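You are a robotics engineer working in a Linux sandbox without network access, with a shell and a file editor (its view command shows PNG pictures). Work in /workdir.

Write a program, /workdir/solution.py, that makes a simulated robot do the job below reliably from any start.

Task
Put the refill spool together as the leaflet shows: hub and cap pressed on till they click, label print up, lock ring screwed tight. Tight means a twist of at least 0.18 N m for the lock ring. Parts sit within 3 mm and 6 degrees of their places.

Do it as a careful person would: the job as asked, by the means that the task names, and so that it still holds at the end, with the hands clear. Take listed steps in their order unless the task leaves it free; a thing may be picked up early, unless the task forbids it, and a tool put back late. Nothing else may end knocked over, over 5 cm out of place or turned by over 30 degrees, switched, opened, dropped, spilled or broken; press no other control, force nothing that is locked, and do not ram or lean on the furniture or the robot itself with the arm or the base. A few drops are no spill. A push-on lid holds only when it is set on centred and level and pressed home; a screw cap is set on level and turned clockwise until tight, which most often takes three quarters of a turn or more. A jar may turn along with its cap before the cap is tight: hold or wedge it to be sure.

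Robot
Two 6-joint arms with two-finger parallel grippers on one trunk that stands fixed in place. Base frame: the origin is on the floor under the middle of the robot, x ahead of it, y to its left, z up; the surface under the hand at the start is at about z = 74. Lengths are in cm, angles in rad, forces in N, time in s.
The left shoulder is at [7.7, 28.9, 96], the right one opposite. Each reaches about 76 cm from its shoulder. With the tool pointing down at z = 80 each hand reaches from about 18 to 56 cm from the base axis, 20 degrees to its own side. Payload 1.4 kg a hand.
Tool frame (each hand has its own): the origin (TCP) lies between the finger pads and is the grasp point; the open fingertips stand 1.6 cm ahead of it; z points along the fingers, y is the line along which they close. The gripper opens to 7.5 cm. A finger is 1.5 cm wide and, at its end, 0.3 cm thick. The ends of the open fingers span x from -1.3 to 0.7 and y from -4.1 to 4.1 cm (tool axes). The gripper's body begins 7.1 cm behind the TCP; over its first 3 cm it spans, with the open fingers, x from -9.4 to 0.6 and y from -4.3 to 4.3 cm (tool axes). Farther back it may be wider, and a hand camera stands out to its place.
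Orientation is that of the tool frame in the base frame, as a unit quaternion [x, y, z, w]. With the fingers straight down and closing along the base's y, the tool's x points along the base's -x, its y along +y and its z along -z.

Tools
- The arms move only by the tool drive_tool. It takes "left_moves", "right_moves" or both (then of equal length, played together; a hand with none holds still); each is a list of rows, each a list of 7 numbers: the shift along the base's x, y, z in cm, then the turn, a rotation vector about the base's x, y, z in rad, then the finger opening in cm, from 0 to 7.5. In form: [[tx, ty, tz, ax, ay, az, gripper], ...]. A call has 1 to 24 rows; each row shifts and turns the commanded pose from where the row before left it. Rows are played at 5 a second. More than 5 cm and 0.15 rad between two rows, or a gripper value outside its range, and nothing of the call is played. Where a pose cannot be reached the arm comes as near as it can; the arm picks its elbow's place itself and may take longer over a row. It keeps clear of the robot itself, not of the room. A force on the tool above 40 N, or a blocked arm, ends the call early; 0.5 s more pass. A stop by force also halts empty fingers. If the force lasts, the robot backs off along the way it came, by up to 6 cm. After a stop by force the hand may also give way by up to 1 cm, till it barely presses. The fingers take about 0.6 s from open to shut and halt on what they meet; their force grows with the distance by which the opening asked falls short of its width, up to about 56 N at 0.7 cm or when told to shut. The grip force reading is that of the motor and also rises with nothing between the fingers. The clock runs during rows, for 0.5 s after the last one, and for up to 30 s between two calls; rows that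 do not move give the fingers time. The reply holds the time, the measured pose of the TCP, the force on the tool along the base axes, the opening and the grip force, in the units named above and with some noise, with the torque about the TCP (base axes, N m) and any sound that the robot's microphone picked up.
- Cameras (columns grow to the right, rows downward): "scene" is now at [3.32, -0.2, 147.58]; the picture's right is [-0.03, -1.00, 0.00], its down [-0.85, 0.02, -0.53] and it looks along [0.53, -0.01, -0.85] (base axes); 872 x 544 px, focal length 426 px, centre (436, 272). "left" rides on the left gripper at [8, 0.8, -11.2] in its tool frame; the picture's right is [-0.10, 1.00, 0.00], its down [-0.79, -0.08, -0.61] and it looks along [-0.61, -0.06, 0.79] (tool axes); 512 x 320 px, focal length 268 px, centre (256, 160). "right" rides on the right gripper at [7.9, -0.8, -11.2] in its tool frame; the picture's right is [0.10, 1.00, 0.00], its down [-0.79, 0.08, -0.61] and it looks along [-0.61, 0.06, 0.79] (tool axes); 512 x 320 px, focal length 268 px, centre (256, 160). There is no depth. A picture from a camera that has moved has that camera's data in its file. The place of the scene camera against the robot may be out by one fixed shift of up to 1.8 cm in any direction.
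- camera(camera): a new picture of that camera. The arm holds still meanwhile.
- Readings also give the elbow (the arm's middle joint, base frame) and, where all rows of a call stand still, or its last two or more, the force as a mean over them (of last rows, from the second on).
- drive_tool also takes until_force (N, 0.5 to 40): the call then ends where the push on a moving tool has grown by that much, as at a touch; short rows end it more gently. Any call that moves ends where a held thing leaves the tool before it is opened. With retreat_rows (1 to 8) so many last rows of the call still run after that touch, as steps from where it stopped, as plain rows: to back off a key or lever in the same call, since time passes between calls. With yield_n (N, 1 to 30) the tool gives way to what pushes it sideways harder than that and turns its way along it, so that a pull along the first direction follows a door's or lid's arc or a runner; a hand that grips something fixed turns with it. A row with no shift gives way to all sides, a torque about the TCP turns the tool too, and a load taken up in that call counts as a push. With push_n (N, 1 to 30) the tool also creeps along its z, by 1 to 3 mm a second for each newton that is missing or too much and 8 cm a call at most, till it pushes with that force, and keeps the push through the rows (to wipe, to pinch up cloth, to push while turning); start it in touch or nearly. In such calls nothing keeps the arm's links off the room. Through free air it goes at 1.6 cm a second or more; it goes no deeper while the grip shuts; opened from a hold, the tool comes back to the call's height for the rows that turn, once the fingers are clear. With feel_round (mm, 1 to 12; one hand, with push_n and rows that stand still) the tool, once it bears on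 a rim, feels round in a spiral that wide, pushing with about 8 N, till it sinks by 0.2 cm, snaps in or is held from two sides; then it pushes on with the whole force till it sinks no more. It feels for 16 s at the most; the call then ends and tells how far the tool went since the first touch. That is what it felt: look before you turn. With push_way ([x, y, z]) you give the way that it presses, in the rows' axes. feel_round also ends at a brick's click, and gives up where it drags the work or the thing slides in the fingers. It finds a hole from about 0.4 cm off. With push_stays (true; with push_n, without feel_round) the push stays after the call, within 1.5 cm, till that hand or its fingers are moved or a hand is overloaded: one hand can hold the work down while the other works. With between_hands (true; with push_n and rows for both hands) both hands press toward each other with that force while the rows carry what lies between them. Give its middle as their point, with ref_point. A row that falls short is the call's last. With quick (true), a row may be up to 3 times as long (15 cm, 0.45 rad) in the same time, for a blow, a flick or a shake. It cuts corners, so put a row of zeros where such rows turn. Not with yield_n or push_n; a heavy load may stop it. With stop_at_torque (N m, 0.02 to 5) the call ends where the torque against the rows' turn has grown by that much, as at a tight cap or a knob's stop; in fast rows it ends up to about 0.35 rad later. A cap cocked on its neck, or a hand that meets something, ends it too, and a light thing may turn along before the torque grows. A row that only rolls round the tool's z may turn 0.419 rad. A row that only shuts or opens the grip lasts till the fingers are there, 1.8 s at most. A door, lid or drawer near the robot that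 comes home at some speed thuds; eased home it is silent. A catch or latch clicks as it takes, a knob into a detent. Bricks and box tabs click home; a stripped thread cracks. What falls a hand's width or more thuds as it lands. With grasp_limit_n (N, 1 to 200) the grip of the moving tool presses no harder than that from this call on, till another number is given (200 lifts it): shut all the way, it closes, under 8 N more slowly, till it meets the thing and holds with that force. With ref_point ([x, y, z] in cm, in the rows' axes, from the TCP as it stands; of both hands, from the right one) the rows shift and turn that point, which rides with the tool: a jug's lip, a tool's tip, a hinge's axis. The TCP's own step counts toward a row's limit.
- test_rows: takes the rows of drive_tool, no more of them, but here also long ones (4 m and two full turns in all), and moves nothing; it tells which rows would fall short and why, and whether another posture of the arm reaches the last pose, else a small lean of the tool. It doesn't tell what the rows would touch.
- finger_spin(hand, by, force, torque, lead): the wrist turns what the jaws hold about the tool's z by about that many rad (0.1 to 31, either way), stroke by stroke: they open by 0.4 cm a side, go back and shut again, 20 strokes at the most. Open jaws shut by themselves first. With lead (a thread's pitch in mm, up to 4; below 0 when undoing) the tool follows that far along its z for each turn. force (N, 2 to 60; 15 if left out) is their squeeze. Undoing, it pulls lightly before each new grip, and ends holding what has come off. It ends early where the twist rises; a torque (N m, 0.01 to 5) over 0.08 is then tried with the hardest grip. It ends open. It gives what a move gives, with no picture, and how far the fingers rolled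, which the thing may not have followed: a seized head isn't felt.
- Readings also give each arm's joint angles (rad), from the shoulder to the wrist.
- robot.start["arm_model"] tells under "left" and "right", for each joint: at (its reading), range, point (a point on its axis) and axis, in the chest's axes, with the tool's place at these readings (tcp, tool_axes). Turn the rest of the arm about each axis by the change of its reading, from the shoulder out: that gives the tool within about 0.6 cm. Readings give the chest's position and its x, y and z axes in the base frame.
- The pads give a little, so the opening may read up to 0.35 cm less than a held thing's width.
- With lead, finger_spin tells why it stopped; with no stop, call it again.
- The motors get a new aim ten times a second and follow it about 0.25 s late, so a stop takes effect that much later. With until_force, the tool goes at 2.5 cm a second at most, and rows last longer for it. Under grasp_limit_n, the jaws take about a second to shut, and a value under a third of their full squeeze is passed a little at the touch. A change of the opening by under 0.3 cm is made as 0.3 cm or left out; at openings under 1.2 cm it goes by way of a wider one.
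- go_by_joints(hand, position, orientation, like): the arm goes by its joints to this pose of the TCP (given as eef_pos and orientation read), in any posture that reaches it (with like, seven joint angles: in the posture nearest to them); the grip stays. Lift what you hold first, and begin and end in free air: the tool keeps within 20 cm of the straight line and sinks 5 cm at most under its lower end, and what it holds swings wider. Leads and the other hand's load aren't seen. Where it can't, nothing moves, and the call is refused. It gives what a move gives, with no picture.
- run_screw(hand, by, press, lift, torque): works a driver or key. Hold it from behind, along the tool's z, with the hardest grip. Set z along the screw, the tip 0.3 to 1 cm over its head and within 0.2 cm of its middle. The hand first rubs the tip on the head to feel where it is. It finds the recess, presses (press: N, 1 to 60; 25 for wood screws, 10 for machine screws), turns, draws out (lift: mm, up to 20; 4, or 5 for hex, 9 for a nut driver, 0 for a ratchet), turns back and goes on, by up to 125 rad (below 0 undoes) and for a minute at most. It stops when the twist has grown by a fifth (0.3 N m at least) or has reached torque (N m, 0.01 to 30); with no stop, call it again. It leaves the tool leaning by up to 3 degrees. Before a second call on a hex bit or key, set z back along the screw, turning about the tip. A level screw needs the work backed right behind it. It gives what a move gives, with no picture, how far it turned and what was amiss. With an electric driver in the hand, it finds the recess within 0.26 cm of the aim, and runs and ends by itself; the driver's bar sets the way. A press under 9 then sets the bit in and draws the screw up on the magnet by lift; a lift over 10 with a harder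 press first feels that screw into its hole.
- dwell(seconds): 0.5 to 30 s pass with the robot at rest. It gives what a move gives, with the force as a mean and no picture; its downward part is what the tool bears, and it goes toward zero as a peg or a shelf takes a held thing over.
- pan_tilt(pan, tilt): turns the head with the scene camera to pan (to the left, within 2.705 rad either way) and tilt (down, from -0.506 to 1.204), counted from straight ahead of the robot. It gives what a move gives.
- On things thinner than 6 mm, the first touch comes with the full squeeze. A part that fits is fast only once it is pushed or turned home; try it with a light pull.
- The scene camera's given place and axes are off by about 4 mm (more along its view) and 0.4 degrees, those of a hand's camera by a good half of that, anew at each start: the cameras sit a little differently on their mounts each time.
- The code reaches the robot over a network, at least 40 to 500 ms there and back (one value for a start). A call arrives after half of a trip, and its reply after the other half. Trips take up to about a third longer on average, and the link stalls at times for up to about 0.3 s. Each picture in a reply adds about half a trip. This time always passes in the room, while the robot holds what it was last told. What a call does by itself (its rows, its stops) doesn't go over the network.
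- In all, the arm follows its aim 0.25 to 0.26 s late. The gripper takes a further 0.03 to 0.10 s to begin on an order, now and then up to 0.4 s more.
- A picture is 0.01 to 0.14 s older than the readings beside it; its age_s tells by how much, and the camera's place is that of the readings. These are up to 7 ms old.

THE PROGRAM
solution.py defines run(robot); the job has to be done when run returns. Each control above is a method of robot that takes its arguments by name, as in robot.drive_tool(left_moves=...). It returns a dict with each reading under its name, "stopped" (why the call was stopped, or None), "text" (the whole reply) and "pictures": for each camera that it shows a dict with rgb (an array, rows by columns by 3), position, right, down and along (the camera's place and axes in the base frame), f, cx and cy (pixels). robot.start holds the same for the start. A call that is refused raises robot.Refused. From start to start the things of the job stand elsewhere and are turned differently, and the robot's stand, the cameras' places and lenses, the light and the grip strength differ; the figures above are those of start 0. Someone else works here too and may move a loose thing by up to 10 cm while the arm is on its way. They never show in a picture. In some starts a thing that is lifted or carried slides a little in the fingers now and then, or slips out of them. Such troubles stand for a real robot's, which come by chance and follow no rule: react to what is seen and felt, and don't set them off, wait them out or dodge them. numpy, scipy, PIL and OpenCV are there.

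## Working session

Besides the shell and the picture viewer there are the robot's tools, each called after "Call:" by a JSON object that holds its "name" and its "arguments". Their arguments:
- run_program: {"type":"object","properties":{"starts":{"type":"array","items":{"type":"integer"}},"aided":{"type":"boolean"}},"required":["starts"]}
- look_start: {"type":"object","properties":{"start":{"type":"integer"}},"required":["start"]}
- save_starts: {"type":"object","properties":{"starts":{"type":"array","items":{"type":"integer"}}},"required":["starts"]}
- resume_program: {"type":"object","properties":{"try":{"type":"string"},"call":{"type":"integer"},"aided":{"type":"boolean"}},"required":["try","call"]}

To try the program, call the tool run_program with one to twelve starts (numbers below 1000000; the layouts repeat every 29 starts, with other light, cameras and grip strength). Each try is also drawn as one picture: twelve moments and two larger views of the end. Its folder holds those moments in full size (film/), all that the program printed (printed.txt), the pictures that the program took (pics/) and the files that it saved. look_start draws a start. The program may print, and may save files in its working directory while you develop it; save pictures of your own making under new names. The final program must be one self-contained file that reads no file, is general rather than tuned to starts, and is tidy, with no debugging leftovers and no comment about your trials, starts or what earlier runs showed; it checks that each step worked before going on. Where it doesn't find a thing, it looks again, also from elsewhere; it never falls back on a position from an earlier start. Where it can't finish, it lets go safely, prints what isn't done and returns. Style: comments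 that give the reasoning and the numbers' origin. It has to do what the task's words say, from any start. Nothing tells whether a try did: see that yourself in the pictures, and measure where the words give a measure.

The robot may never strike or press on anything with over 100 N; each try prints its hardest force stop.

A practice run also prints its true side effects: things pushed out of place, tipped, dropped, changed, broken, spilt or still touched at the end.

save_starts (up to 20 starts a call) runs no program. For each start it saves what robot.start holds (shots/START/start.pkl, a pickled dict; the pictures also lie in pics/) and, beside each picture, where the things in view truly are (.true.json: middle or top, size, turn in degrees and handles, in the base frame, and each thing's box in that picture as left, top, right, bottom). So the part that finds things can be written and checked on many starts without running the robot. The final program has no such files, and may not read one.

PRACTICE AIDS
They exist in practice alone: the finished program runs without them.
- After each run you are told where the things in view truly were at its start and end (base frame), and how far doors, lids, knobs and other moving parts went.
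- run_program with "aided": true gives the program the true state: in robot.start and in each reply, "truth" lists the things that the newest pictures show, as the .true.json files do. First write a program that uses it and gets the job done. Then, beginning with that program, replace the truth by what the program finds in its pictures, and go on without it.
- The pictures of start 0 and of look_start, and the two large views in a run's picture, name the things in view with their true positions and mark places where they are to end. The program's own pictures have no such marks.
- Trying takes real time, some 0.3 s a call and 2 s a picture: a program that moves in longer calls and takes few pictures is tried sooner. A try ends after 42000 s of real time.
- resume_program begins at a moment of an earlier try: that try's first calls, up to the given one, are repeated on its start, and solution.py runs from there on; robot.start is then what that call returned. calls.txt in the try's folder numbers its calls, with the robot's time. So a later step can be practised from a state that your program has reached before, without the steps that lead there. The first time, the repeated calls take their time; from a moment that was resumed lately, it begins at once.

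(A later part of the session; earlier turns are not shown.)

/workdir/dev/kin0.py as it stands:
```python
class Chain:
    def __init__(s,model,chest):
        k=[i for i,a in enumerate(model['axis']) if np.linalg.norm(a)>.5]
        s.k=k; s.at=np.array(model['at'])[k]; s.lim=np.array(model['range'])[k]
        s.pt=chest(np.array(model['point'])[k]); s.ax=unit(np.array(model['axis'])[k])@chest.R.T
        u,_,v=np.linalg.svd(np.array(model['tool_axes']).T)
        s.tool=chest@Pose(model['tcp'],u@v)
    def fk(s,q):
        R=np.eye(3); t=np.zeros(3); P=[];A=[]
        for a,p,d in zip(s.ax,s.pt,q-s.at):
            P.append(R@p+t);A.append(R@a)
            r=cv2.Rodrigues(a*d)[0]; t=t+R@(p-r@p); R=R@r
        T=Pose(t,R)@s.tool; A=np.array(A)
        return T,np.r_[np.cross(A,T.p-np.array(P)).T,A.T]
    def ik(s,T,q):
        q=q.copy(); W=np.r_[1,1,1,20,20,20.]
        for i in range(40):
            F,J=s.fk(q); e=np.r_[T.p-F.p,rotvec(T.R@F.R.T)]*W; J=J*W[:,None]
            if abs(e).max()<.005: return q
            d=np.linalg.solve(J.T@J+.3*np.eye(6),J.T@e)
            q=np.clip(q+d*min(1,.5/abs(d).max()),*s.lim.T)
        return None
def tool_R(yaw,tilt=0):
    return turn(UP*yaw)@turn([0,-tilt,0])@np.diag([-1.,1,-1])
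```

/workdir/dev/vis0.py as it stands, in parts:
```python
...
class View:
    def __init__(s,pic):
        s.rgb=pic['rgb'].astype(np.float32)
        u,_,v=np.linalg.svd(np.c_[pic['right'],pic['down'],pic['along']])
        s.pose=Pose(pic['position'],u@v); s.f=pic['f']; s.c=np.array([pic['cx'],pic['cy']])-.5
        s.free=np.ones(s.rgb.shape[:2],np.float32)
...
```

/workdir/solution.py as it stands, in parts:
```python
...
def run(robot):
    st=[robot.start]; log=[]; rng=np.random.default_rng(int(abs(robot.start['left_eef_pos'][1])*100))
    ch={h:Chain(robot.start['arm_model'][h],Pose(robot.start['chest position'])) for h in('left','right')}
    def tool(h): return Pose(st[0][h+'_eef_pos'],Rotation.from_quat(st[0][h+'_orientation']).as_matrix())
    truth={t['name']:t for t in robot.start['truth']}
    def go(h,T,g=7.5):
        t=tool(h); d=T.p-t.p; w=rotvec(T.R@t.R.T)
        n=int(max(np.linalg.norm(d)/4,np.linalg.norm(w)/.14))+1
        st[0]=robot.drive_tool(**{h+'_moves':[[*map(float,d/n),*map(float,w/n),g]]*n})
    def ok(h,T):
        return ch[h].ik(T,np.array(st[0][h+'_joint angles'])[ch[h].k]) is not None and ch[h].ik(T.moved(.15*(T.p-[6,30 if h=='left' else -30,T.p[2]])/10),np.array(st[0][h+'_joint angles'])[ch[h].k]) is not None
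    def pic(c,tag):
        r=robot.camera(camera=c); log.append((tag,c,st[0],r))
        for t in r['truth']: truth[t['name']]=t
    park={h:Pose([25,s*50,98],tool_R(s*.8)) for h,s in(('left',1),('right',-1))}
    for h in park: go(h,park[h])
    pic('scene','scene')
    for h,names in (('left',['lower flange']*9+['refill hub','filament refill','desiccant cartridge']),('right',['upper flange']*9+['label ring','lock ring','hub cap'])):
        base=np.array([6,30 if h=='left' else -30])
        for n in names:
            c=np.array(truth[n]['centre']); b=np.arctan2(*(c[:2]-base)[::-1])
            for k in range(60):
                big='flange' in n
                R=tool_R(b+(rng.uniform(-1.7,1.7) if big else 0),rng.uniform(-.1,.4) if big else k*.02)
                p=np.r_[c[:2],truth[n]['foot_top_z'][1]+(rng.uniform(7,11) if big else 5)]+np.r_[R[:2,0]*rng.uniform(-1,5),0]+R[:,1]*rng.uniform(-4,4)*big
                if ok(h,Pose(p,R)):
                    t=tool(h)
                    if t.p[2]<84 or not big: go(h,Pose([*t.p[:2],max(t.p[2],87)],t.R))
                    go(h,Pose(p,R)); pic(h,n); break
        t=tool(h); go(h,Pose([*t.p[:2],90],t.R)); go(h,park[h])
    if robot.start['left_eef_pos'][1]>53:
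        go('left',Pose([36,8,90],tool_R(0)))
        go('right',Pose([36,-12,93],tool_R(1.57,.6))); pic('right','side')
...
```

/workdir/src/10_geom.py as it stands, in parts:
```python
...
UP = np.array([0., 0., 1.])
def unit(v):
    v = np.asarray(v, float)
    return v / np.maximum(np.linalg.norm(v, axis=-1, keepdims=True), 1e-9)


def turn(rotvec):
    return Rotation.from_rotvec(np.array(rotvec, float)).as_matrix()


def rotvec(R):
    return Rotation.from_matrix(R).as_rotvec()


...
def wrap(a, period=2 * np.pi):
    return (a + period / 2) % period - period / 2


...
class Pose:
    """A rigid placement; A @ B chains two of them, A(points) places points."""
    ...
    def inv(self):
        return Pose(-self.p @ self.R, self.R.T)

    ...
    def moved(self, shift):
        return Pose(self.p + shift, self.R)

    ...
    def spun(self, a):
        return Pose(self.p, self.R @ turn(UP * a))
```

View /tmp/z.png

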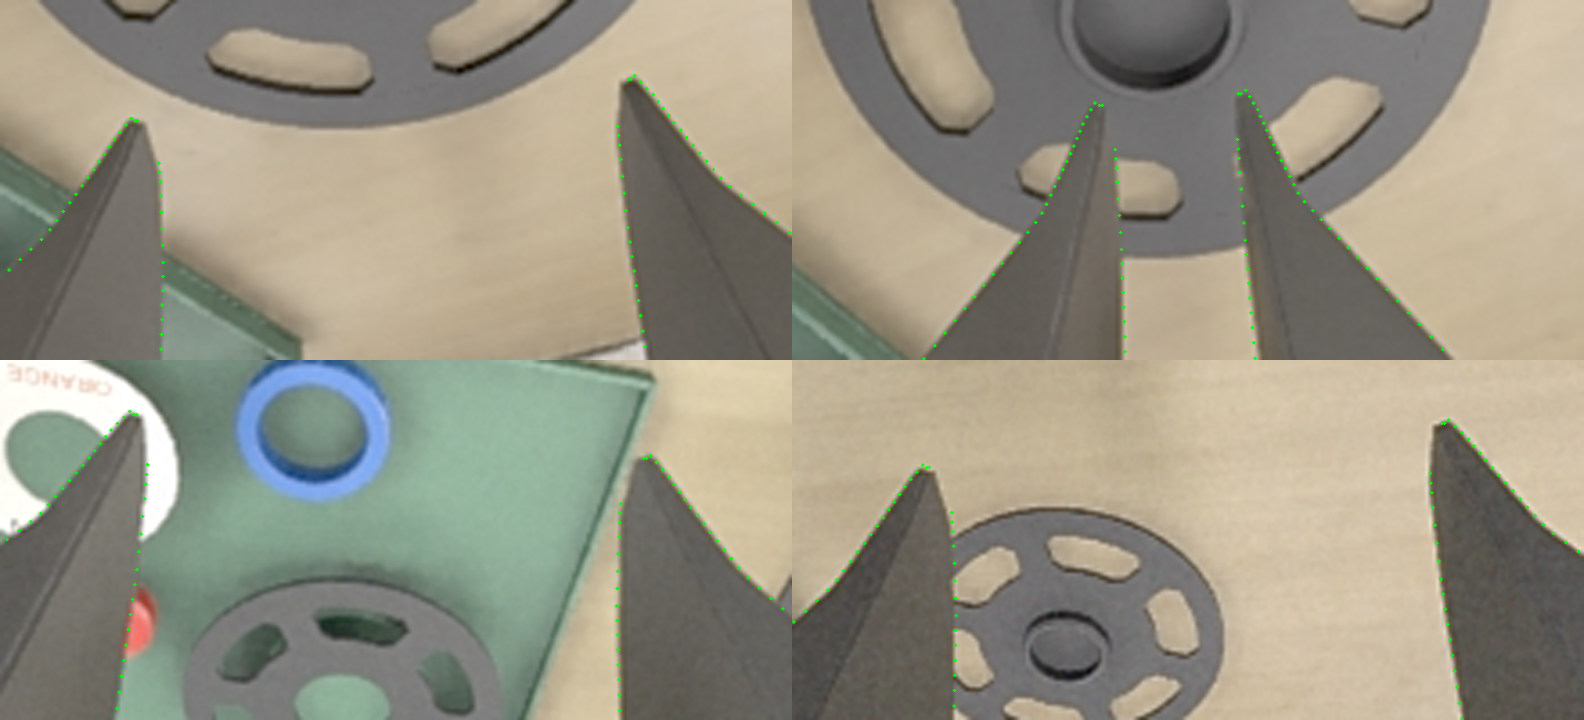

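```bash
cd /workdir; cat >> src/10_geom.py <<'E'


def polar(r, a, z):
    r, a, z = np.broadcast_arrays(r, a, z)
    return np.stack([r * np.cos(a), r * np.sin(a), z], -1).astype(float)


def dot(a, b):
    return (a * b).sum(-1)
E
cat > src/20_parts.py <<'E'


# ---------------------------------------------------------------------------
# The parts. All are round: each is its half section, (radius, height) in cm,
# measured from close pictures of the hand cameras.
# ---------------------------------------------------------------------------

# A flange has six windows, one every 60 degrees: radius, half angle (rad).
WINDOW = np.array([(4.0, .27), (4.35, .384), (5.4, .384), (5.8, .302)])
SECTOR = np.pi / 3


def in_window(points):
    r = np.hypot(points[..., 0], points[..., 1])
    a = abs(wrap(np.arctan2(points[..., 1], points[..., 0]), SECTOR))
    return a < np.interp(r, *WINDOW.T, left=-1, right=-1)


class Part:
    """A solid of revolution; its frame is at the middle of its underside."""

    def __init__(self, name, colour, section, creases=(), windows=False):
        self.name, self.colour = name, colour
        self.section = np.array(section, float)     # counter-clockwise
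        self.creases = creases    # corners that also show by their shading
        self.windows = windows
        self.radius, self.height = self.section.max(0)
        self.faces = list(zip(self.section, np.roll(self.section, -1, 0)))
        self.normals = np.array([unit([b[1] - a[1], a[0] - b[0]])
                                 for a, b in self.faces])

    def hides(self, points, eye):
        """Which points have this solid between them and the eye."""
        d = eye - points
        first = .06 / np.linalg.norm(d, axis=1)
        hit = np.zeros(len(points), bool)
        for (r0, z0), (r1, z1) in self.faces:
            if z0 == z1:
                t = (z0 - points[:, 2]) / np.where(d[:, 2] == 0, 1e-9, d[:, 2])
                q = points + t[:, None] * d
                r = np.hypot(q[:, 0], q[:, 1])
                on = (t > first) & (t < 1) & ((r - r0) * (r - r1) <= 0)
                hit |= on & ~in_window(q) if self.windows else on
            elif r0 or r1:
                slope = (r1 - r0) / (z1 - z0)
                r, dr = r0 + slope * (points[:, 2] - z0), slope * d[:, 2]
                a = dot(d[:, :2], d[:, :2]) - dr ** 2 + 1e-9
                b = dot(points[:, :2], d[:, :2]) - r * dr
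                disc = b ** 2 - a * (dot(points[:, :2], points[:, :2]) - r ** 2)
                for sign in (-1, 1):
                    t = (sign * np.sqrt(abs(disc)) - b) / a
                    z = points[:, 2] + t * d[:, 2]
                    hit |= ((disc > 0) & (t > first) & (t < 1)
                            & ((z - z0) * (z - z1) <= 0))
        return hit

    def edges(self, eye, windows=True):
        """Points of the edges seen from the eye: place, tangent, outward."""
        found = []
        for k, (r, z) in enumerate(self.section):
            n0, n1 = self.normals[k - 1], self.normals[k]
            if r == 0 or n0[0] * n1[1] - n0[1] * n1[0] <= 0:
                continue
            a = np.linspace(0, 2 * np.pi, int(np.clip(20 * r, 56, 120)), endpoint=False)
            at, n0, n1 = polar(r, a, z), polar(n0[0], a, n0[1]), polar(n1[0], a, n1[1])
            front0, front1 = dot(eye - at, n0) > 0, dot(eye - at, n1) > 0
            keep = (front0 != front1) | (front0 & (k in self.creases))
            found.append((at[keep], polar(1, a + np.pi / 2, 0)[keep], unit(n0 + n1)[keep]))
        far, bearing = np.hypot(eye[0], eye[1]), np.arctan2(eye[1], eye[0])
        for (r0, z0), (r1, z1) in self.faces:
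            if r0 == r1 and z1 - z0 > .5 and far > 1.05 * r0:
                z = np.arange(z0 + .1, z1 - .05, .2)
                for a in bearing + np.array([-1, 1]) * np.arccos(r0 / far):
                    found.append((polar(r0, a, z), np.tile(UP, (len(z), 1)), polar(1, a, 0 * z)))
        if self.windows and windows:
            found += self.window_edges(eye)
        at, along, out = (np.concatenate(x) for x in zip(*found))
        seen = ~self.hides(at + .03 * out, eye)
        return at[seen], along[seen], out[seen]

    @staticmethod
    def window_edges(eye):
        """A wall that faces the eye ends at the plate's underside."""
        corners = np.r_[WINDOW * [1, -1], WINDOW[::-1]]
        found = []
        for a, b in zip(corners, np.roll(corners, -1, 0)):
            n = int(np.linalg.norm(polar(*a, 0) - polar(*b, 0)) / .35)
            q = a + (np.arange(n)[:, None] + .5) / n * (b - a)
            q = np.concatenate([q + [0, k * SECTOR] for k in range(6)])
            at = polar(*q.T, 0)
            along = unit(polar(*(q + .01 * (b - a)).T, 0) - at)
            out = np.cross(UP, along)
            front = dot(eye - at, out) > 0
            at[:, 2] = np.where(front, 0, PLATE)
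            found.append((at, along, unit(out + np.where(front, -1, 1)[:, None] * UP)))
        return found

    def surface(self, eye):
        """Points spread over the faces seen from the eye."""
        a = np.arange(10) * np.pi / 5
        found = []
        for (p0, p1), n in zip(self.faces, self.normals):
            count = int(np.ceil(np.linalg.norm(p1 - p0) / 1.5 - .17))
            for k in range(count):
                r, z = p0 + (p1 - p0) * (k + .5) / count
                if not (self.windows and WINDOW[0, 0] - .3 < r < WINDOW[-1, 0] + .3):
                    at, out = polar(r, a + k, z), polar(n[0], a + k, n[1])
                    found.append((at + .02 * out)[dot(unit(eye - at), out) > .15])
        at = np.concatenate(found)
        return at[~self.hides(at, eye)]


PLATE = .4                  # thickness of a flange
LOWER = Part("lower flange", "dark", [
    (0, 0), (7, 0), (7, PLATE), (1.93, PLATE), (1.93, 1.05), (1.78, 1.2),
    (1.6, 1.2), (1.6, PLATE), (0, PLATE)], windows=True)
HUB = Part("hub", "grey", [
    (2.0, 0), (2.5, 0), (2.5, 3.45), (2.35, 3.6), (1.95, 3.6), (1.95, 5.5), (1.85, 5.6),
    (1.55, 5.6), (1.55, .9), (2.0, .9)], creases=(7,))
REFILL = Part("refill", "orange", [
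    (2.7, 0), (6.05, 0), (6.2, .15), (6.2, 3.45), (6.05, 3.6), (2.7, 3.6)], creases=(5,))
UPPER = Part("upper flange", "dark", [
    (2.1, 0), (7, 0), (7, PLATE), (2.1, PLATE)], windows=True)
LABEL = Part("label ring", "white", [(2.1, 0), (4.2, 0), (4.2, .2), (2.1, .2)])
RING = Part("lock ring", "blue", [
    (2.0, 0), (2.7, 0), (2.7, 1.3), (2.6, 1.4), (2.0, 1.4)], creases=(4,))
CARTRIDGE = Part("desiccant cartridge", "yellow", [
    (0, 0), (1.3, 0), (1.42, .12), (1.42, 4.7), (1.32, 4.8), (0, 4.8)])
CAP = Part("cap", "red", [
    (0, 0), (1.4, 0), (1.52, .12), (1.52, .6), (1.9, .6), (1.9, 1.65), (1.75, 1.8), (0, 1.8)])
PARTS = (LOWER, HUB, REFILL, UPPER, LABEL, RING, CARTRIDGE, CAP)   # the leaflet's order
E
cat > src/30_vision.py <<'E'


# ---------------------------------------------------------------------------
# Seeing. Colour only says where to search, as glare and colour cast shift it;
# a place comes from laying the part's outline on the picture's edges.
# ---------------------------------------------------------------------------

def colour_mask(hsv, colour):
    hue, sat, val = np.moveaxis(hsv, -1, 0)

    def hues(low, high):
        return (hue - low) % 360 < high - low
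    rules = {
        "red": lambda: hues(-20, 13) & (sat > .25),
        "orange": lambda: hues(10, 42) & ((sat > .58) | (val > 235) & (sat > .15)),
        "yellow": lambda: hues(40, 68) & ((sat > .55) | (val > 235) & (sat > .3)),
        "blue": lambda: hues(200, 245) & (sat > .35),
        "white": lambda: (sat < .22) & (val > 140),
        "grey": lambda: (sat < .22) | hues(190, 260) & (sat < .35) | (val < 25),
        "dark": lambda: ((sat < .24) | hues(190, 260) & (sat < .4) | (val < 25)) & (val < 150),
        "wood": lambda: hues(20, 56) & (sat > .14) & (sat < .58) & (val > 50)}
    return rules[colour]().astype(np.float32)


def sample(image, pixels):
    """Values of the image at pixels[..., 2]; zero outside it."""
    flat = np.clip(pixels, -1e4, 1e4).astype(np.float32).reshape(len(pixels), -1, 2)
    out = [cv2.remap(image, x[..., 0], x[..., 1], cv2.INTER_LINEAR)
           for x in np.split(flat, range(30000, len(flat), 30000))]
    return np.concatenate(out).reshape(pixels.shape[:-1] + image.shape[2:])


def camera_pose(picture):
    u, _, v = np.linalg.svd(np.c_[picture["right"], picture["down"], picture["along"]])
    return Pose(picture["position"], u @ v)


class View:
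    """A picture, its camera, and what is known to stand in the way in it."""

    def __init__(self, picture, pose):
        self.pose, self.f = pose, picture["f"]
        self.centre = np.array([picture["cx"], picture["cy"]]) - .5
        self.rgb = picture["rgb"].astype(np.float32)
        self.hsv = cv2.cvtColor(cv2.GaussianBlur(self.rgb, (0, 0), .7), cv2.COLOR_RGB2HSV)
        self.free = np.ones(self.rgb.shape[:2], np.float32)
        self.free[:2] = self.free[-2:] = self.free[:, :2] = self.free[:, -2:] = 0
        self.solids = []            # (part, pose) of things that may hide others
        # The way of the edge at each pixel, as a doubled angle so that light
        # to dark and dark to light count alike. Slopes under 3 levels a pixel
        # are grain.
        smooth = cv2.GaussianBlur(self.rgb, (0, 0), .8)
        gx, gy = (cv2.Sobel(smooth, -1, *d, scale=1 / 8) for d in ((1, 0), (0, 1)))
        xx, xy, yy = dot(gx, gx), dot(gx, gy), dot(gy, gy)
        self.grain = np.dstack([xx - yy, 2 * xy]) / (xx + yy + 9)[..., None]

    def project(self, points):
        c = (points - self.pose.p) @ self.pose.R
        return self.f * c[..., :2] / np.maximum(c[..., 2:], .1) + self.centre

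    def mask_out(self, corners):
        """Leave the convex body with these corners out of account."""
        hull = cv2.convexHull(np.clip(self.project(corners), -3e3, 3e3).astype(np.int32))
        cv2.fillConvexPoly(self.free, hull, 0)
        cv2.polylines(self.free, [hull], True, 0, 3)

    def in_sight(self, points, part=None):
        seen = np.ones(len(points), bool)
        for other, pose in self.solids:
            if other is not part:
                seen &= ~other.hides(pose.inv(points), pose.inv(self.pose.p))
        return seen

    def normals(self, at, along):
        t = unit(self.project(at + .01 * along) - self.project(at))
        return np.c_[t[:, 1], -t[:, 0]]

    def outline(self, part, pose, windows=True):
        """Visible edge points (base frame) and their normals in the picture."""
        at, along, out = part.edges(pose.inv(self.pose.p), windows)
        seen = self.in_sight(pose(at + .08 * out), part)
        return pose(at[seen]), self.normals(pose(at[seen]), along[seen] @ pose.R.T)

    def agreement(self, grain, points, normals):
        """Mean match of the picture's edges, for each row of points."""
        pixels = self.project(points)
        way = np.c_[normals[:, 0] ** 2 - normals[:, 1] ** 2, 2 * normals[:, 0] * normals[:, 1]]
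        free = sample(self.free, pixels)
        return ((dot(sample(grain, pixels), way) * free).sum(1)
                / np.maximum(free.sum(1), .3 * len(normals) + 1))

    def share(self, mask, points):
        """The share of each row of points that has the mask's colour."""
        pixels = self.project(points)
        free = sample(self.free, pixels)
        return (sample(mask, pixels) * free).sum(1) / np.maximum(free.sum(1), 3)

    def find_edges(self, pixels, normals, reach):
        """The best edge within reach (px) along each normal, and its weight."""
        s = np.arange(-reach - 1, reach + 1.01, .5)
        line = pixels[:, None] + s[:, None] * normals[:, None]
        across = np.c_[-normals[:, 1], normals[:, 0]][:, None]
        colours = sum(sample(self.rgb, line + k * across) for k in (-1, 0, 1)) / 3
        step = np.linalg.norm(colours[:, 3:] - colours[:, :-3], axis=-1)
        s = (s[3:] + s[:-3])[1:-1] / 2
        before, peak, after = step[:, :-2], step[:, 1:-1], step[:, 2:]
        merit = peak * (peak >= before) * (peak >= after) * np.exp(-.5 * (s / reach) ** 2)
        best = np.arange(len(pixels)), merit.argmax(1)
        bend = np.minimum(before - 2 * peak + after, -1e-6)[best]
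        shift = s[best[1]] + np.clip(.25 * (before - after)[best] / bend, -.25, .25)
        weight = np.minimum(peak[best] / 25, 1) * (merit[best] > 3)
        return pixels + shift[:, None] * normals, weight * (sample(self.free, line).min(1) > .99)

    def fit(self, outline, guess, spread, reaches=(6, 4, 2.5, 2, 2), start=None):
        """The pose that lays outline(pose) on the edges, and its covariance.

        spread is how far the guess may be off: three shifts (cm) and three
        turns (rad) about the base's axes, or their covariance."""
        spread = np.asarray(spread, float)
        prior = np.linalg.inv(np.diag(spread ** 2) if spread.ndim == 1 else spread)
        pose, info = start or guess, prior
        for reach in reaches:
            at, normals = outline(pose)
            if len(at) < 8:
                break
            edge, weight = self.find_edges(self.project(at), normals, reach)
            own = pose.inv(at)
            for _ in range(4):
                at = pose(own)
                c = (at - self.pose.p) @ self.pose.R
                miss = dot(edge - self.project(at), normals)
                slope = np.c_[normals, -dot(normals, c[:, :2]) / c[:, 2]] * self.f / c[:, 2:]
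                slope = slope @ self.pose.R.T
                J = np.c_[slope, np.cross(at - pose.p, slope)]
                # An edge is good to about 0.7 px; far misses are other edges.
                w = weight / (1 + (miss / max(.7, reach / 4)) ** 2) ** 2 / .7 ** 2
                info = J.T @ (J * w[:, None]) + prior
                back = np.r_[guess.p - pose.p, rotvec(guess.R @ pose.R.T)]
                d = np.linalg.solve(info, J.T @ (w * miss) + prior @ back)
                pose = Pose(pose.p + d[:3], turn(d[3:]) @ pose.R)
        return pose, np.linalg.inv(info)

    def refine(self, part, guess, spread, start=None, reaches=(6, 4, 2.5, 2, 2)):
        pose, cov = self.fit(lambda p: self.outline(part, p), guess, spread, reaches, start)
        return Sighting(pose, self.score(part, pose), cov)

    def score(self, part, pose):
        """From 0 to 1: how well edges and colour bear out the part there."""
        at, normals = self.outline(part, pose)
        face = pose(part.surface(pose.inv(self.pose.p)))
        face = face[self.in_sight(face, part)]
        if len(at) < 8 or len(face) < 2:
            return 0.
        colour = self.share(colour_mask(self.hsv, part.colour), face[None])[0]
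        return float(self.agreement(self.grain, at[None], normals)[0] * min(1, colour / .6))

    def search(self, part, around, reach, spread, tries=3):
        """The best sighting of the part within reach (x, y) of a pose."""
        step = .35
        grid = np.stack(np.meshgrid(*(np.arange(-r, r + .01, step) for r in np.ones(2) * reach),
                                    0), -1).reshape(-1, 3)
        mask = colour_mask(self.hsv, part.colour)
        blur = .6 * step * self.f / np.linalg.norm(around.p - self.pose.p)
        grain = cv2.GaussianBlur(self.grain, (0, 0), max(blur, .8))
        merit = np.zeros(len(grid))
        # The outline changes little within a tile of 6 cm.
        tiles, tile_of = np.unique(np.round(grid / 6), axis=0, return_inverse=True)
        for k in range(len(tiles)):
            rows = np.flatnonzero(tile_of.ravel() == k)
            middle = grid[rows].mean(0)
            pose, shifts = around.moved(middle), (grid[rows] - middle)[:, None]
            face = pose(part.surface(pose.inv(self.pose.p)))
            face = face[self.in_sight(face, part)]
            colour = self.share(mask, face + shifts) if len(face) else np.zeros(len(rows))
            likely = colour > .25
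            if likely.any():
                at, normals = self.outline(part, pose, windows=False)
                if len(at) >= 8:
                    edges = self.agreement(grain, at + shifts[likely], normals)
                    merit[rows[likely]] = edges * np.minimum(1, colour[likely] / .7)
        best = Sighting(around, 0., None)
        for _ in range(tries):
            k = merit.argmax()
            if merit[k] <= 0 or best.score > .8:
                break
            merit[np.linalg.norm(grid - grid[k], axis=1) < .9] = 0
            pose = around.moved(grid[k])
            if part.windows:
                pose = max((pose.spun(a) for a in np.arange(0, SECTOR, .07)),
                           key=lambda p: self.window_match(part, p, grain))
            best = max(best, self.refine(part, pose, spread, reaches=(9, 6, 4, 2.5, 2, 2)),
                       key=lambda s: s.score)
        return best

    def window_match(self, part, pose, grain):
        """Windows are told by their colour and by their edges."""
        at, normals = self.outline(part, pose)
        mask = colour_mask(self.hsv, part.colour)
        a = np.arange(6) * SECTOR
        spokes, holes = self.share(mask, pose(polar(4.9, np.array([a + SECTOR / 2, a]), PLATE)))
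        return self.agreement(grain, at[None], normals)[0] + .1 * (spokes - holes)


Sighting = namedtuple("Sighting", "pose score cov")

# The fingers in the tool frame, from their outline in the hand cameras: height
# along z, thickness behind the pad, and the pad's rear edge along x.
FINGER_FRONT = .67
FINGER_Z = np.array([1.4, .8, 0., -1.5, -3., -4.5, -5.5])
FINGER_THICK = np.array([.19, .32, .44, .72, 1.35, 1.96, 2.35])
FINGER_REAR = np.array([-.5, -1.12, -1.76, -2.74, -3.72, -4.7, -5.4])
TIP = 1.6                   # the fingertips stand so far ahead of the TCP


def finger_edges(opening, z):
    """For each finger: its outer front edge and its pad's rear edge."""
    thick, rear = (np.interp(-z, -FINGER_Z, v) for v in (FINGER_THICK, FINGER_REAR))
    return [(np.c_[FINGER_FRONT + 0 * z, s * (opening / 2 + thick), z],
             np.c_[rear, s * opening / 2 + 0 * z, z]) for s in (-1, 1)]


def mask_gripper(view, tool, opening):
    for low, high in ((1.45, -1.5), (-1.5, -5.5), (-5.5, -7.5)):
        for front, rear in finger_edges(opening, np.array([low, high])):
            pad = np.c_[front[:, 0], rear[:, 1:]]
            view.mask_out(tool(np.r_[front, rear, pad]))
    view.mask_out(tool([(x, y, z) for x in (.7, -9) for y in (-6.2, 6.2) for z in (-5.8, -9)]))


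def finger_outline(view, tool, opening):
    z = np.arange(1.2, -5, -.15)
    at, ahead = (tool(np.concatenate(sum(finger_edges(opening, z + d), ()))) for d in (0, .02))
    return at, view.normals(at, unit(ahead - at))
E
sed -i '1i from collections import namedtuple\n' src/10_geom.py
cat > dev/lib.py <<'E'
import glob,pickle,json,sys,time,os
for _f in sorted(glob.glob('/workdir/src/[0-8]*.py')): exec(compile(open(_f).read(),_f,'exec'))
from PIL import Image
np.set_printoptions(suppress=True,linewidth=160)
TN={'lower flange':LOWER,'refill hub':HUB,'filament refill':REFILL,'upper flange':UPPER,'label ring':LABEL,'lock ring':RING,'desiccant cartridge':CARTRIDGE,'hub cap':CAP}
def tpose(t): return Pose([*t['centre'][:2],t['foot_top_z'][0]],turn(UP*np.radians(t['yaw']+30)))
def hand_view(st,pic,c,mount=None):
    tool=Pose(st[c+'_eef_pos'],Rotation.from_quat(st[c+'_orientation']).as_matrix())
    v=View(pic,camera_pose(pic))
    if mount is None:
        p,_=v.fit(lambda p:finger_outline(v,p,st[c+'_opening']),tool,[.25]*3+[.004]*3,(12,8,5,3,2,2))
        mount=tool.inv(p.p)
    v.pose=v.pose.moved(-tool.R@mount)
    mask_gripper(v,tool,st[c+'_opening'])
    return v,tool,mount
def draw(view,part,pose,size=320,pad=12,text=''):
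    X,_=view.outline(part,pose); uv=view.project(X if len(X) else pose.p[None])
    c=(uv.min(0)+uv.max(0))/2; r=(uv.max(0)-uv.min(0)).max()/2+pad; k=size/(2*r)
    M=np.array([[k,0,size/2-k*c[0]],[0,k,size/2-k*c[1]]])
    im=cv2.warpAffine((255*(view.rgb/255)**.8*(.75+.25*view.free[...,None])).astype(np.uint8),M,(size,size),flags=cv2.INTER_CUBIC)
    for q in uv: cv2.circle(im,tuple(np.round((M@[*q,1])*4).astype(int)),3,(0,255,0),-1,cv2.LINE_AA,2)
    cv2.putText(im,text,(2,12),0,.45,(255,0,255))
    return im
def tile(ims,cols,out='/tmp/z.png'):
    ims=list(ims); ims+=[ims[0]*0]*(-len(ims)%cols)
    Image.fromarray(np.vstack([np.hstack(ims[i:i+cols]) for i in range(0,len(ims),cols)])).save(out)
E
cat > /tmp/b.py <<'E'
exec(open('/workdir/dev/lib.py').read())
data=[];ims=[];fits=[]
for d in sorted(glob.glob('runs/006*')):
    log=pickle.load(open(d+'/log.pkl','rb')); M={}
    for c in('left','right'):
        ms=np.array([hand_view(st,r['pictures'][c],c)[2] for tag,cc,st,r in log if cc==c and tag!='side'])
        M[c]=np.median(ms,0); print(d,c,np.round(M[c],2),np.round(np.median(abs(ms-M[c]),0),3),np.round(abs(ms-M[c]).max(0),2))
    for tag,c,st,r in log:
        t=[t for t in r['truth'] if t['name']==tag]
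        if not t: continue
        truth=tpose(t[0]); part=TN[tag]
        v,tool,_=hand_view(st,r['pictures'][c],c,M[c]); t0=time.time()
        s=v.search(part,truth,4,[2,2,.6,.05,.05,.3])
        pose=s.pose.spun(wrap(truth.spin-s.pose.spin,SECTOR)-(truth.spin-s.pose.spin)+ (truth.spin-s.pose.spin)) if 0 else s.pose.spun(round((truth.spin-s.pose.spin)/SECTOR)*SECTOR)
        C=truth@pose.inv
        q=np.array(st[c+'_joint angles'])[[0,1,3,4,5,6]]
        if part.windows:
            if s.score>.6: data.append((d,c,q,tool.p,tool.R,C(tool.p),C.R@tool.R))
            else: print('low',tag,s.score)
        else:
            print(tag,round(s.score,2),np.round(s.pose.p-truth.p,2),round(time.time()-t0,2)); ims.append((part.name,draw(v,part,s.pose,270,text=f'{s.score:.2f}')))
        fits.append((d,c,tag,v,s.pose))
pickle.dump(data,open('/tmp/cal.pkl','wb')); pickle.dump(fits,open('/tmp/fits.pkl','wb'))
tile([i for n,i in sorted(ims,key=lambda x:x[0])],6)
E
python3 /tmp/b.py
```

```text
runs/006_start10 left [-0.21 -0.08  0.01] [0.049 0.047 0.024] [0.13 0.13 0.06]
runs/006_start10 right [-0.18  0.11  0.44] [0.062 0.015 0.027] [0.19 0.12 0.06]
refill hub 0.68 [0.22 0.28 0.47] 0.1
filament refill 0.85 [0.24 0.98 0.82] 0.06
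desiccant cartridge 0.47 [3.83 0.42 0.71] 0.06
label ring 0.98 [ 0.31 -0.09  0.17] 0.03
lock ring 0.93 [0.52 0.43 0.1 ] 0.03
hub cap 0.7 [ 2.23 -0.32  0.  ] 0.06
runs/006_start15 left [ 0.22 -0.03  0.13] [0.015 0.02  0.021] [0.07 0.08 0.09]
runs/006_start15 right [-0.02  0.06  0.14] [0.019 0.038 0.011] [0.19 0.16 0.09]
refill hub 0.76 [ 0.15 -0.12 -0.14] 0.11
filament refill 0.86 [-0.09  0.19  0.46] 0.05
desiccant cartridge 0.91 [0.12 0.01 0.17] 0.03
label ring 0.98 [-0.39 -0.08  0.04] 0.03
lock ring 0.94 [-0.14 -0.46  0.32] 0.03
hub cap 0.84 [-0.64 -0.07 -0.61] 0.03
runs/006_start2 left [-0.25  0.06  0.05] [0.033 0.04  0.021] [0.13 0.08 0.05]
runs/006_start2 right [ 0.14 -0.04 -0.31] [0.018 0.022 0.016] [0.3  0.07 0.14]
refill hub 0.62 [-2.15  3.71  0.88] 0.1
filament refill 0.67 [0.23 0.46 0.58] 0.09
desiccant cartridge 0.66 [0.37 0.02 0.07] 0.06
label ring 0.98 [-0.36 -0.34 -0.02] 0.03
lock ring 0.93 [-0.19 -0.64  0.1 ] 0.03
hub cap 0.92 [-0.51 -0.37 -0.09] 0.03
runs/006_start4 left [ 0.28 -0.06 -0.14] [0.016 0.033 0.022] [0.09 0.09 0.06]
runs/006_start4 right [-0.31  0.05  0.31] [0.028 0.059 0.006] [0.15 0.15 0.03]
refill hub 0.81 [ 0.19 -0.13 -0.36] 0.06
filament refill 0.88 [-0.22  0.31  0.45] 0.05
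desiccant cartridge 0.93 [0.05 0.1  0.15] 0.02
label ring 0.98 [-0.07 -0.06 -0.06] 0.03
lock ring 0.91 [ 0.24 -0.28 -0.14] 0.03
hub cap 0.88 [ 0.39 -0.3  -0.11] 0.03
```

View /tmp/z.png

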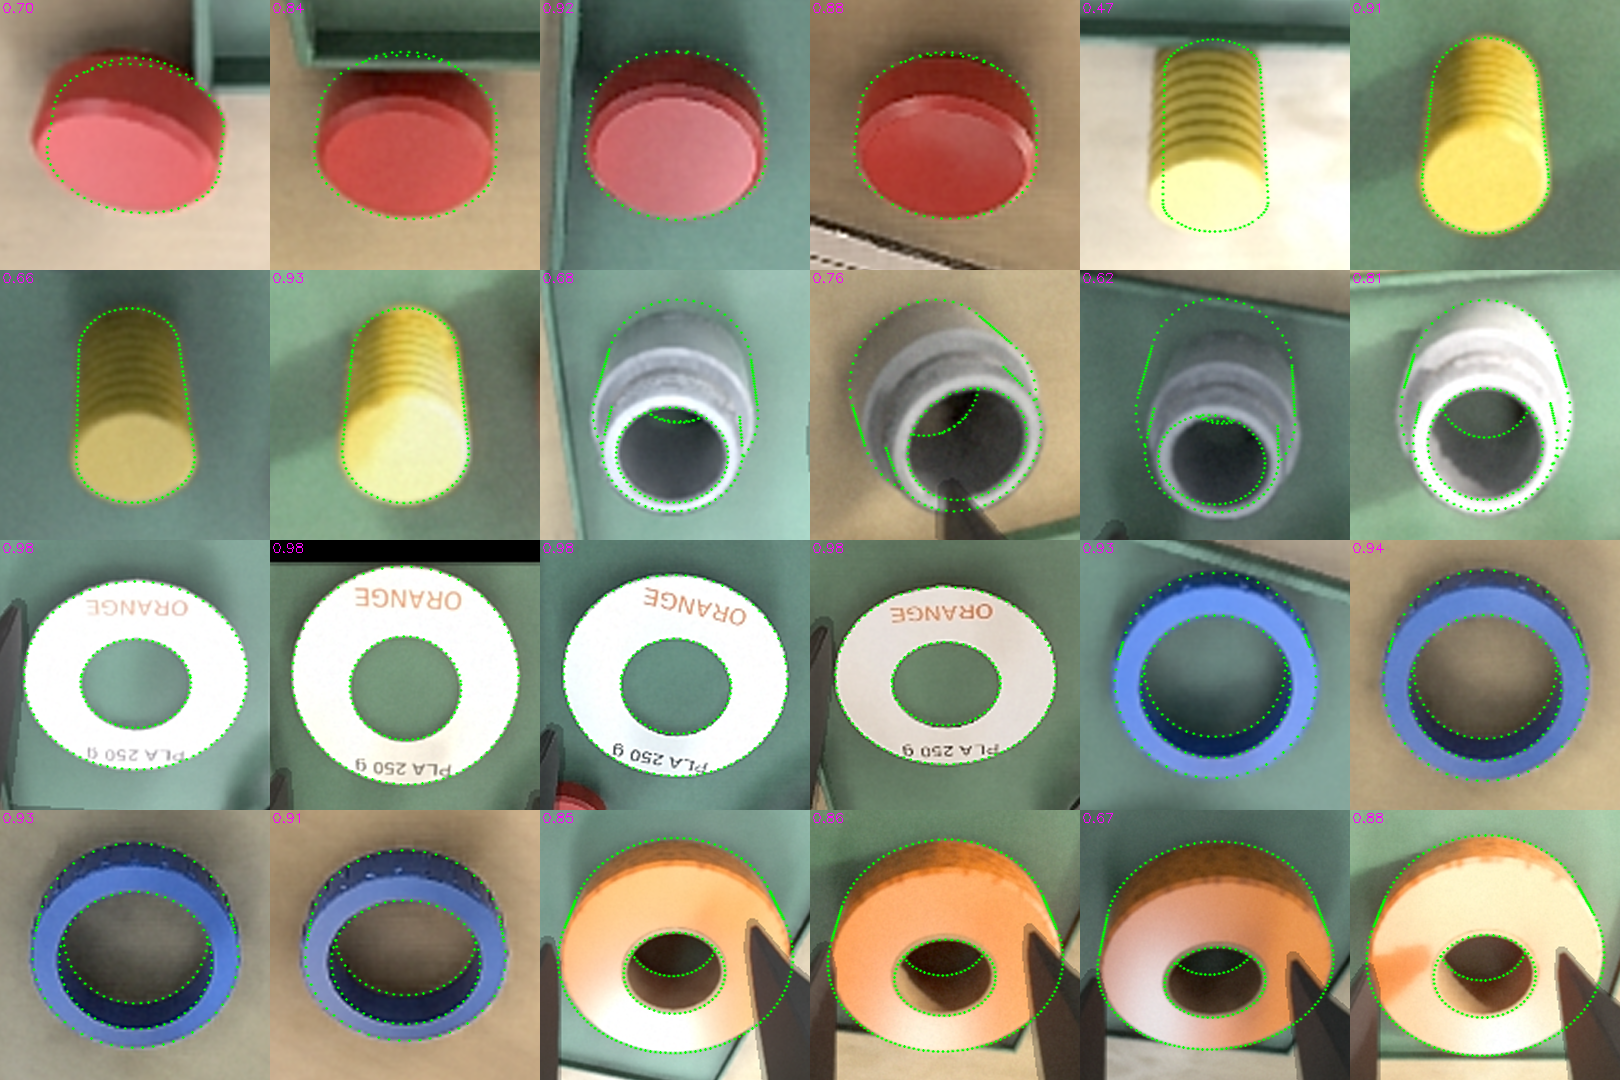

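```bash
cd /workdir; cat > /tmp/c.py <<'E'
exec(open('/workdir/dev/lib.py').read());exec(open('/workdir/dev/kin0.py').read())
data=pickle.load(open('/tmp/cal.pkl','rb'))
s=pickle.load(open('shots/7/start.pkl','rb'))
ch={h:Chain(s['arm_model'][h],Pose(s['chest position'])) for h in('left','right')}
W=np.r_[[1/.07]*3,[1/.003]*3]
for key in sorted({d[:2] for d in data}):
    D=[d for d in data if d[:2]==key]
    Y=[np.r_[d[5]-d[3],rotvec(d[6]@d[4].T)] for d in D]
    print(key,len(D),'mean',np.round(np.mean(Y,0)*[1,1,1,57,57,57],2),'std',np.round(np.std(Y,0)*[1,1,1,57,57,57],2))
    for name in ('joint','joint+t','rot-joint,t'):
        A=[]
        for d in D:
            J=ch[key[1]].fk(d[2])[1]
            if name=='joint': A.append(J)
            elif name=='joint+t': A.append(np.c_[J,np.eye(6)[:,:3]])
            else: A.append(np.c_[J*np.r_[0,0,0,1,1,1][:,None],np.eye(6)[:,:3]])
        n=A[0].shape[1]
        x=np.linalg.lstsq(np.r_[np.concatenate([a*W[:,None] for a in A]),np.diag(np.r_[[1/.04]*6,[1/1.]*3][:n])],np.r_[np.concatenate([y*W for y in Y]),np.zeros(n)],rcond=None)[0]
        r=np.array([y-a@x for a,y in zip(A,Y)])
        print('    ',name,np.round(np.sqrt((r**2).mean(0))*[1,1,1,57,57,57],2),np.round(np.degrees(x[:6]),1),np.round(x[6:],2))
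E
python3 /tmp/c.py
```

```text
('runs/006_start10', 'left') 9 mean [ 0.02  1.26 -0.44  1.91  4.12 -0.83] std [0.13 0.22 0.08 0.74 0.79 0.54]
     joint [0.18 0.23 0.12 0.88 0.87 0.53] [-1.4  3.9 -6.1  6.6 -0.3 -2.2] []
     joint+t [0.11 0.14 0.09 0.83 0.82 0.52] [-0.1 -0.6  2.6  2.6 -0.2 -0.9] [2.02 0.24 0.25]
     rot-joint,t [0.13 0.22 0.08 0.82 0.82 0.52] [ 0.3  1.5  1.5  1.5 -0.2 -0.6] [ 0.02  1.26 -0.44]
('runs/006_start10', 'right') 9 mean [-0.17 -0.34 -0.35 -0.37  2.63  0.15] std [0.07 0.17 0.1  0.16 0.16 0.14]
     joint [0.14 0.17 0.08 0.19 0.2  0.15] [-0.4  2.9 -4.5  4.2 -0.2 -0.5] []
     joint+t [0.07 0.13 0.06 0.18 0.16 0.14] [ 0.  -0.1  0.3  2.5 -0.1 -0.1] [ 1.   -0.19 -0.34]
     rot-joint,t [0.07 0.17 0.1  0.17 0.17 0.14] [ 0.3  0.9  0.9  0.9 -0.1  0.2] [-0.17 -0.34 -0.35]
('runs/006_start15', 'left') 9 mean [-0.03  0.34 -0.17  0.8   0.52  0.01] std [0.1  0.09 0.07 0.16 0.09 0.09]
     joint [0.1  0.09 0.05 0.17 0.1  0.12] [-0.2  0.4 -0.4  0.8  0.4 -0.2] []
     joint+t [0.07 0.09 0.04 0.13 0.08 0.12] [ 0.4 -0.4  1.   0.2  0.4  0.4] [ 0.53  0.25 -0.01]
     rot-joint,t [0.1  0.09 0.07 0.12 0.09 0.12] [0.6 0.3 0.3 0.3 0.5 0.5] [-0.03  0.34 -0.17]
('runs/006_start15', 'right') 9 mean [-0.19  0.2   0.09  0.12 -2.83 -1.12] std [0.12 0.09 0.11 0.3  0.18 0.23]
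     joint [0.35 0.1  0.15 0.11 0.26 0.25] [ 0.4 -3.4  5.8 -5.   0.6  1.5] []
     joint+t [0.05 0.08 0.03 0.1  0.05 0.25] [ 0.5  0.2 -0.9 -2.1  0.6  1.5] [-1.42 -0.31 -0.17]
     rot-joint,t [0.12 0.09 0.11 0.1  0.04 0.25] [ 0.3 -0.9 -0.9 -0.9  0.6  1.4] [-0.19  0.2   0.09]
('runs/006_start2', 'left') 9 mean [ 0.04  0.22 -0.15  1.79  0.81  0.63] std [0.05 0.15 0.05 0.19 0.24 0.24]
     joint [0.1  0.18 0.06 0.21 0.18 0.18] [ 0.2  1.5 -2.5  2.4  1.5  0.7] []
     joint+t [0.04 0.16 0.05 0.2  0.19 0.18] [ 0.  -0.4  0.2  1.7  1.4  0.5] [ 0.54 -0.38 -0.35]
     rot-joint,t [0.05 0.15 0.05 0.21 0.16 0.18] [0.4 0.5 0.5 0.5 1.5 0.8] [ 0.04  0.22 -0.15]
('runs/006_start2', 'right') 8 mean [-0.17  0.09  0.19  0.59 -1.64  2.52] std [0.11 0.17 0.04 0.65 0.8  0.17]
     joint [0.18 0.19 0.05 0.62 0.84 0.18] [ 0.  -3.3  6.1 -4.6 -1.  -2.3] []
     joint+t [0.11 0.18 0.03 0.63 0.82 0.17] [ 1.2 -0.4 -0.9 -0.6 -0.6 -1.2] [-0.48 -1.24 -0.62]
     rot-joint,t [0.11 0.17 0.04 0.64 0.8  0.17] [ 2.6 -0.6 -0.6 -0.6 -0.1  0.1] [-0.17  0.09  0.19]
('runs/006_start4', 'left') 9 mean [-0.07  0.36 -0.03  1.61  0.08 -3.92] std [0.4  0.3  0.14 0.85 0.95 0.44]
     joint [0.35 0.24 0.13 0.71 0.55 0.4 ] [ 0.2  0.5 -0.8  1.2  0.8 -4. ] []
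     joint+t [0.35 0.24 0.13 0.72 0.54 0.4 ] [ 0.1  0.4 -1.4  1.9  0.8 -4.1] [-0.08 -0.03 -0.32]
     rot-joint,t [0.4  0.3  0.14 0.72 0.52 0.4 ] [-0.4  0.3  0.3  0.3  0.7 -4.6] [-0.07  0.36 -0.03]
('runs/006_start4', 'right') 9 mean [-0.14 -0.15 -0.05  1.32 -1.18  1.22] std [0.06 0.05 0.11 0.25 0.28 0.25]
     joint [0.17 0.09 0.09 0.13 0.13 0.14] [-0.6 -2.   3.7 -2.9 -1.6 -1.6] []
     joint+t [0.03 0.09 0.06 0.13 0.08 0.13] [-0.2 -0.1 -0.2 -0.9 -1.5 -1.3] [-0.65 -0.35 -0.21]
     rot-joint,t [0.06 0.05 0.11 0.13 0.07 0.13] [-0.6 -0.4 -0.4 -0.4 -1.6 -1.6] [-0.14 -0.15 -0.05]
```

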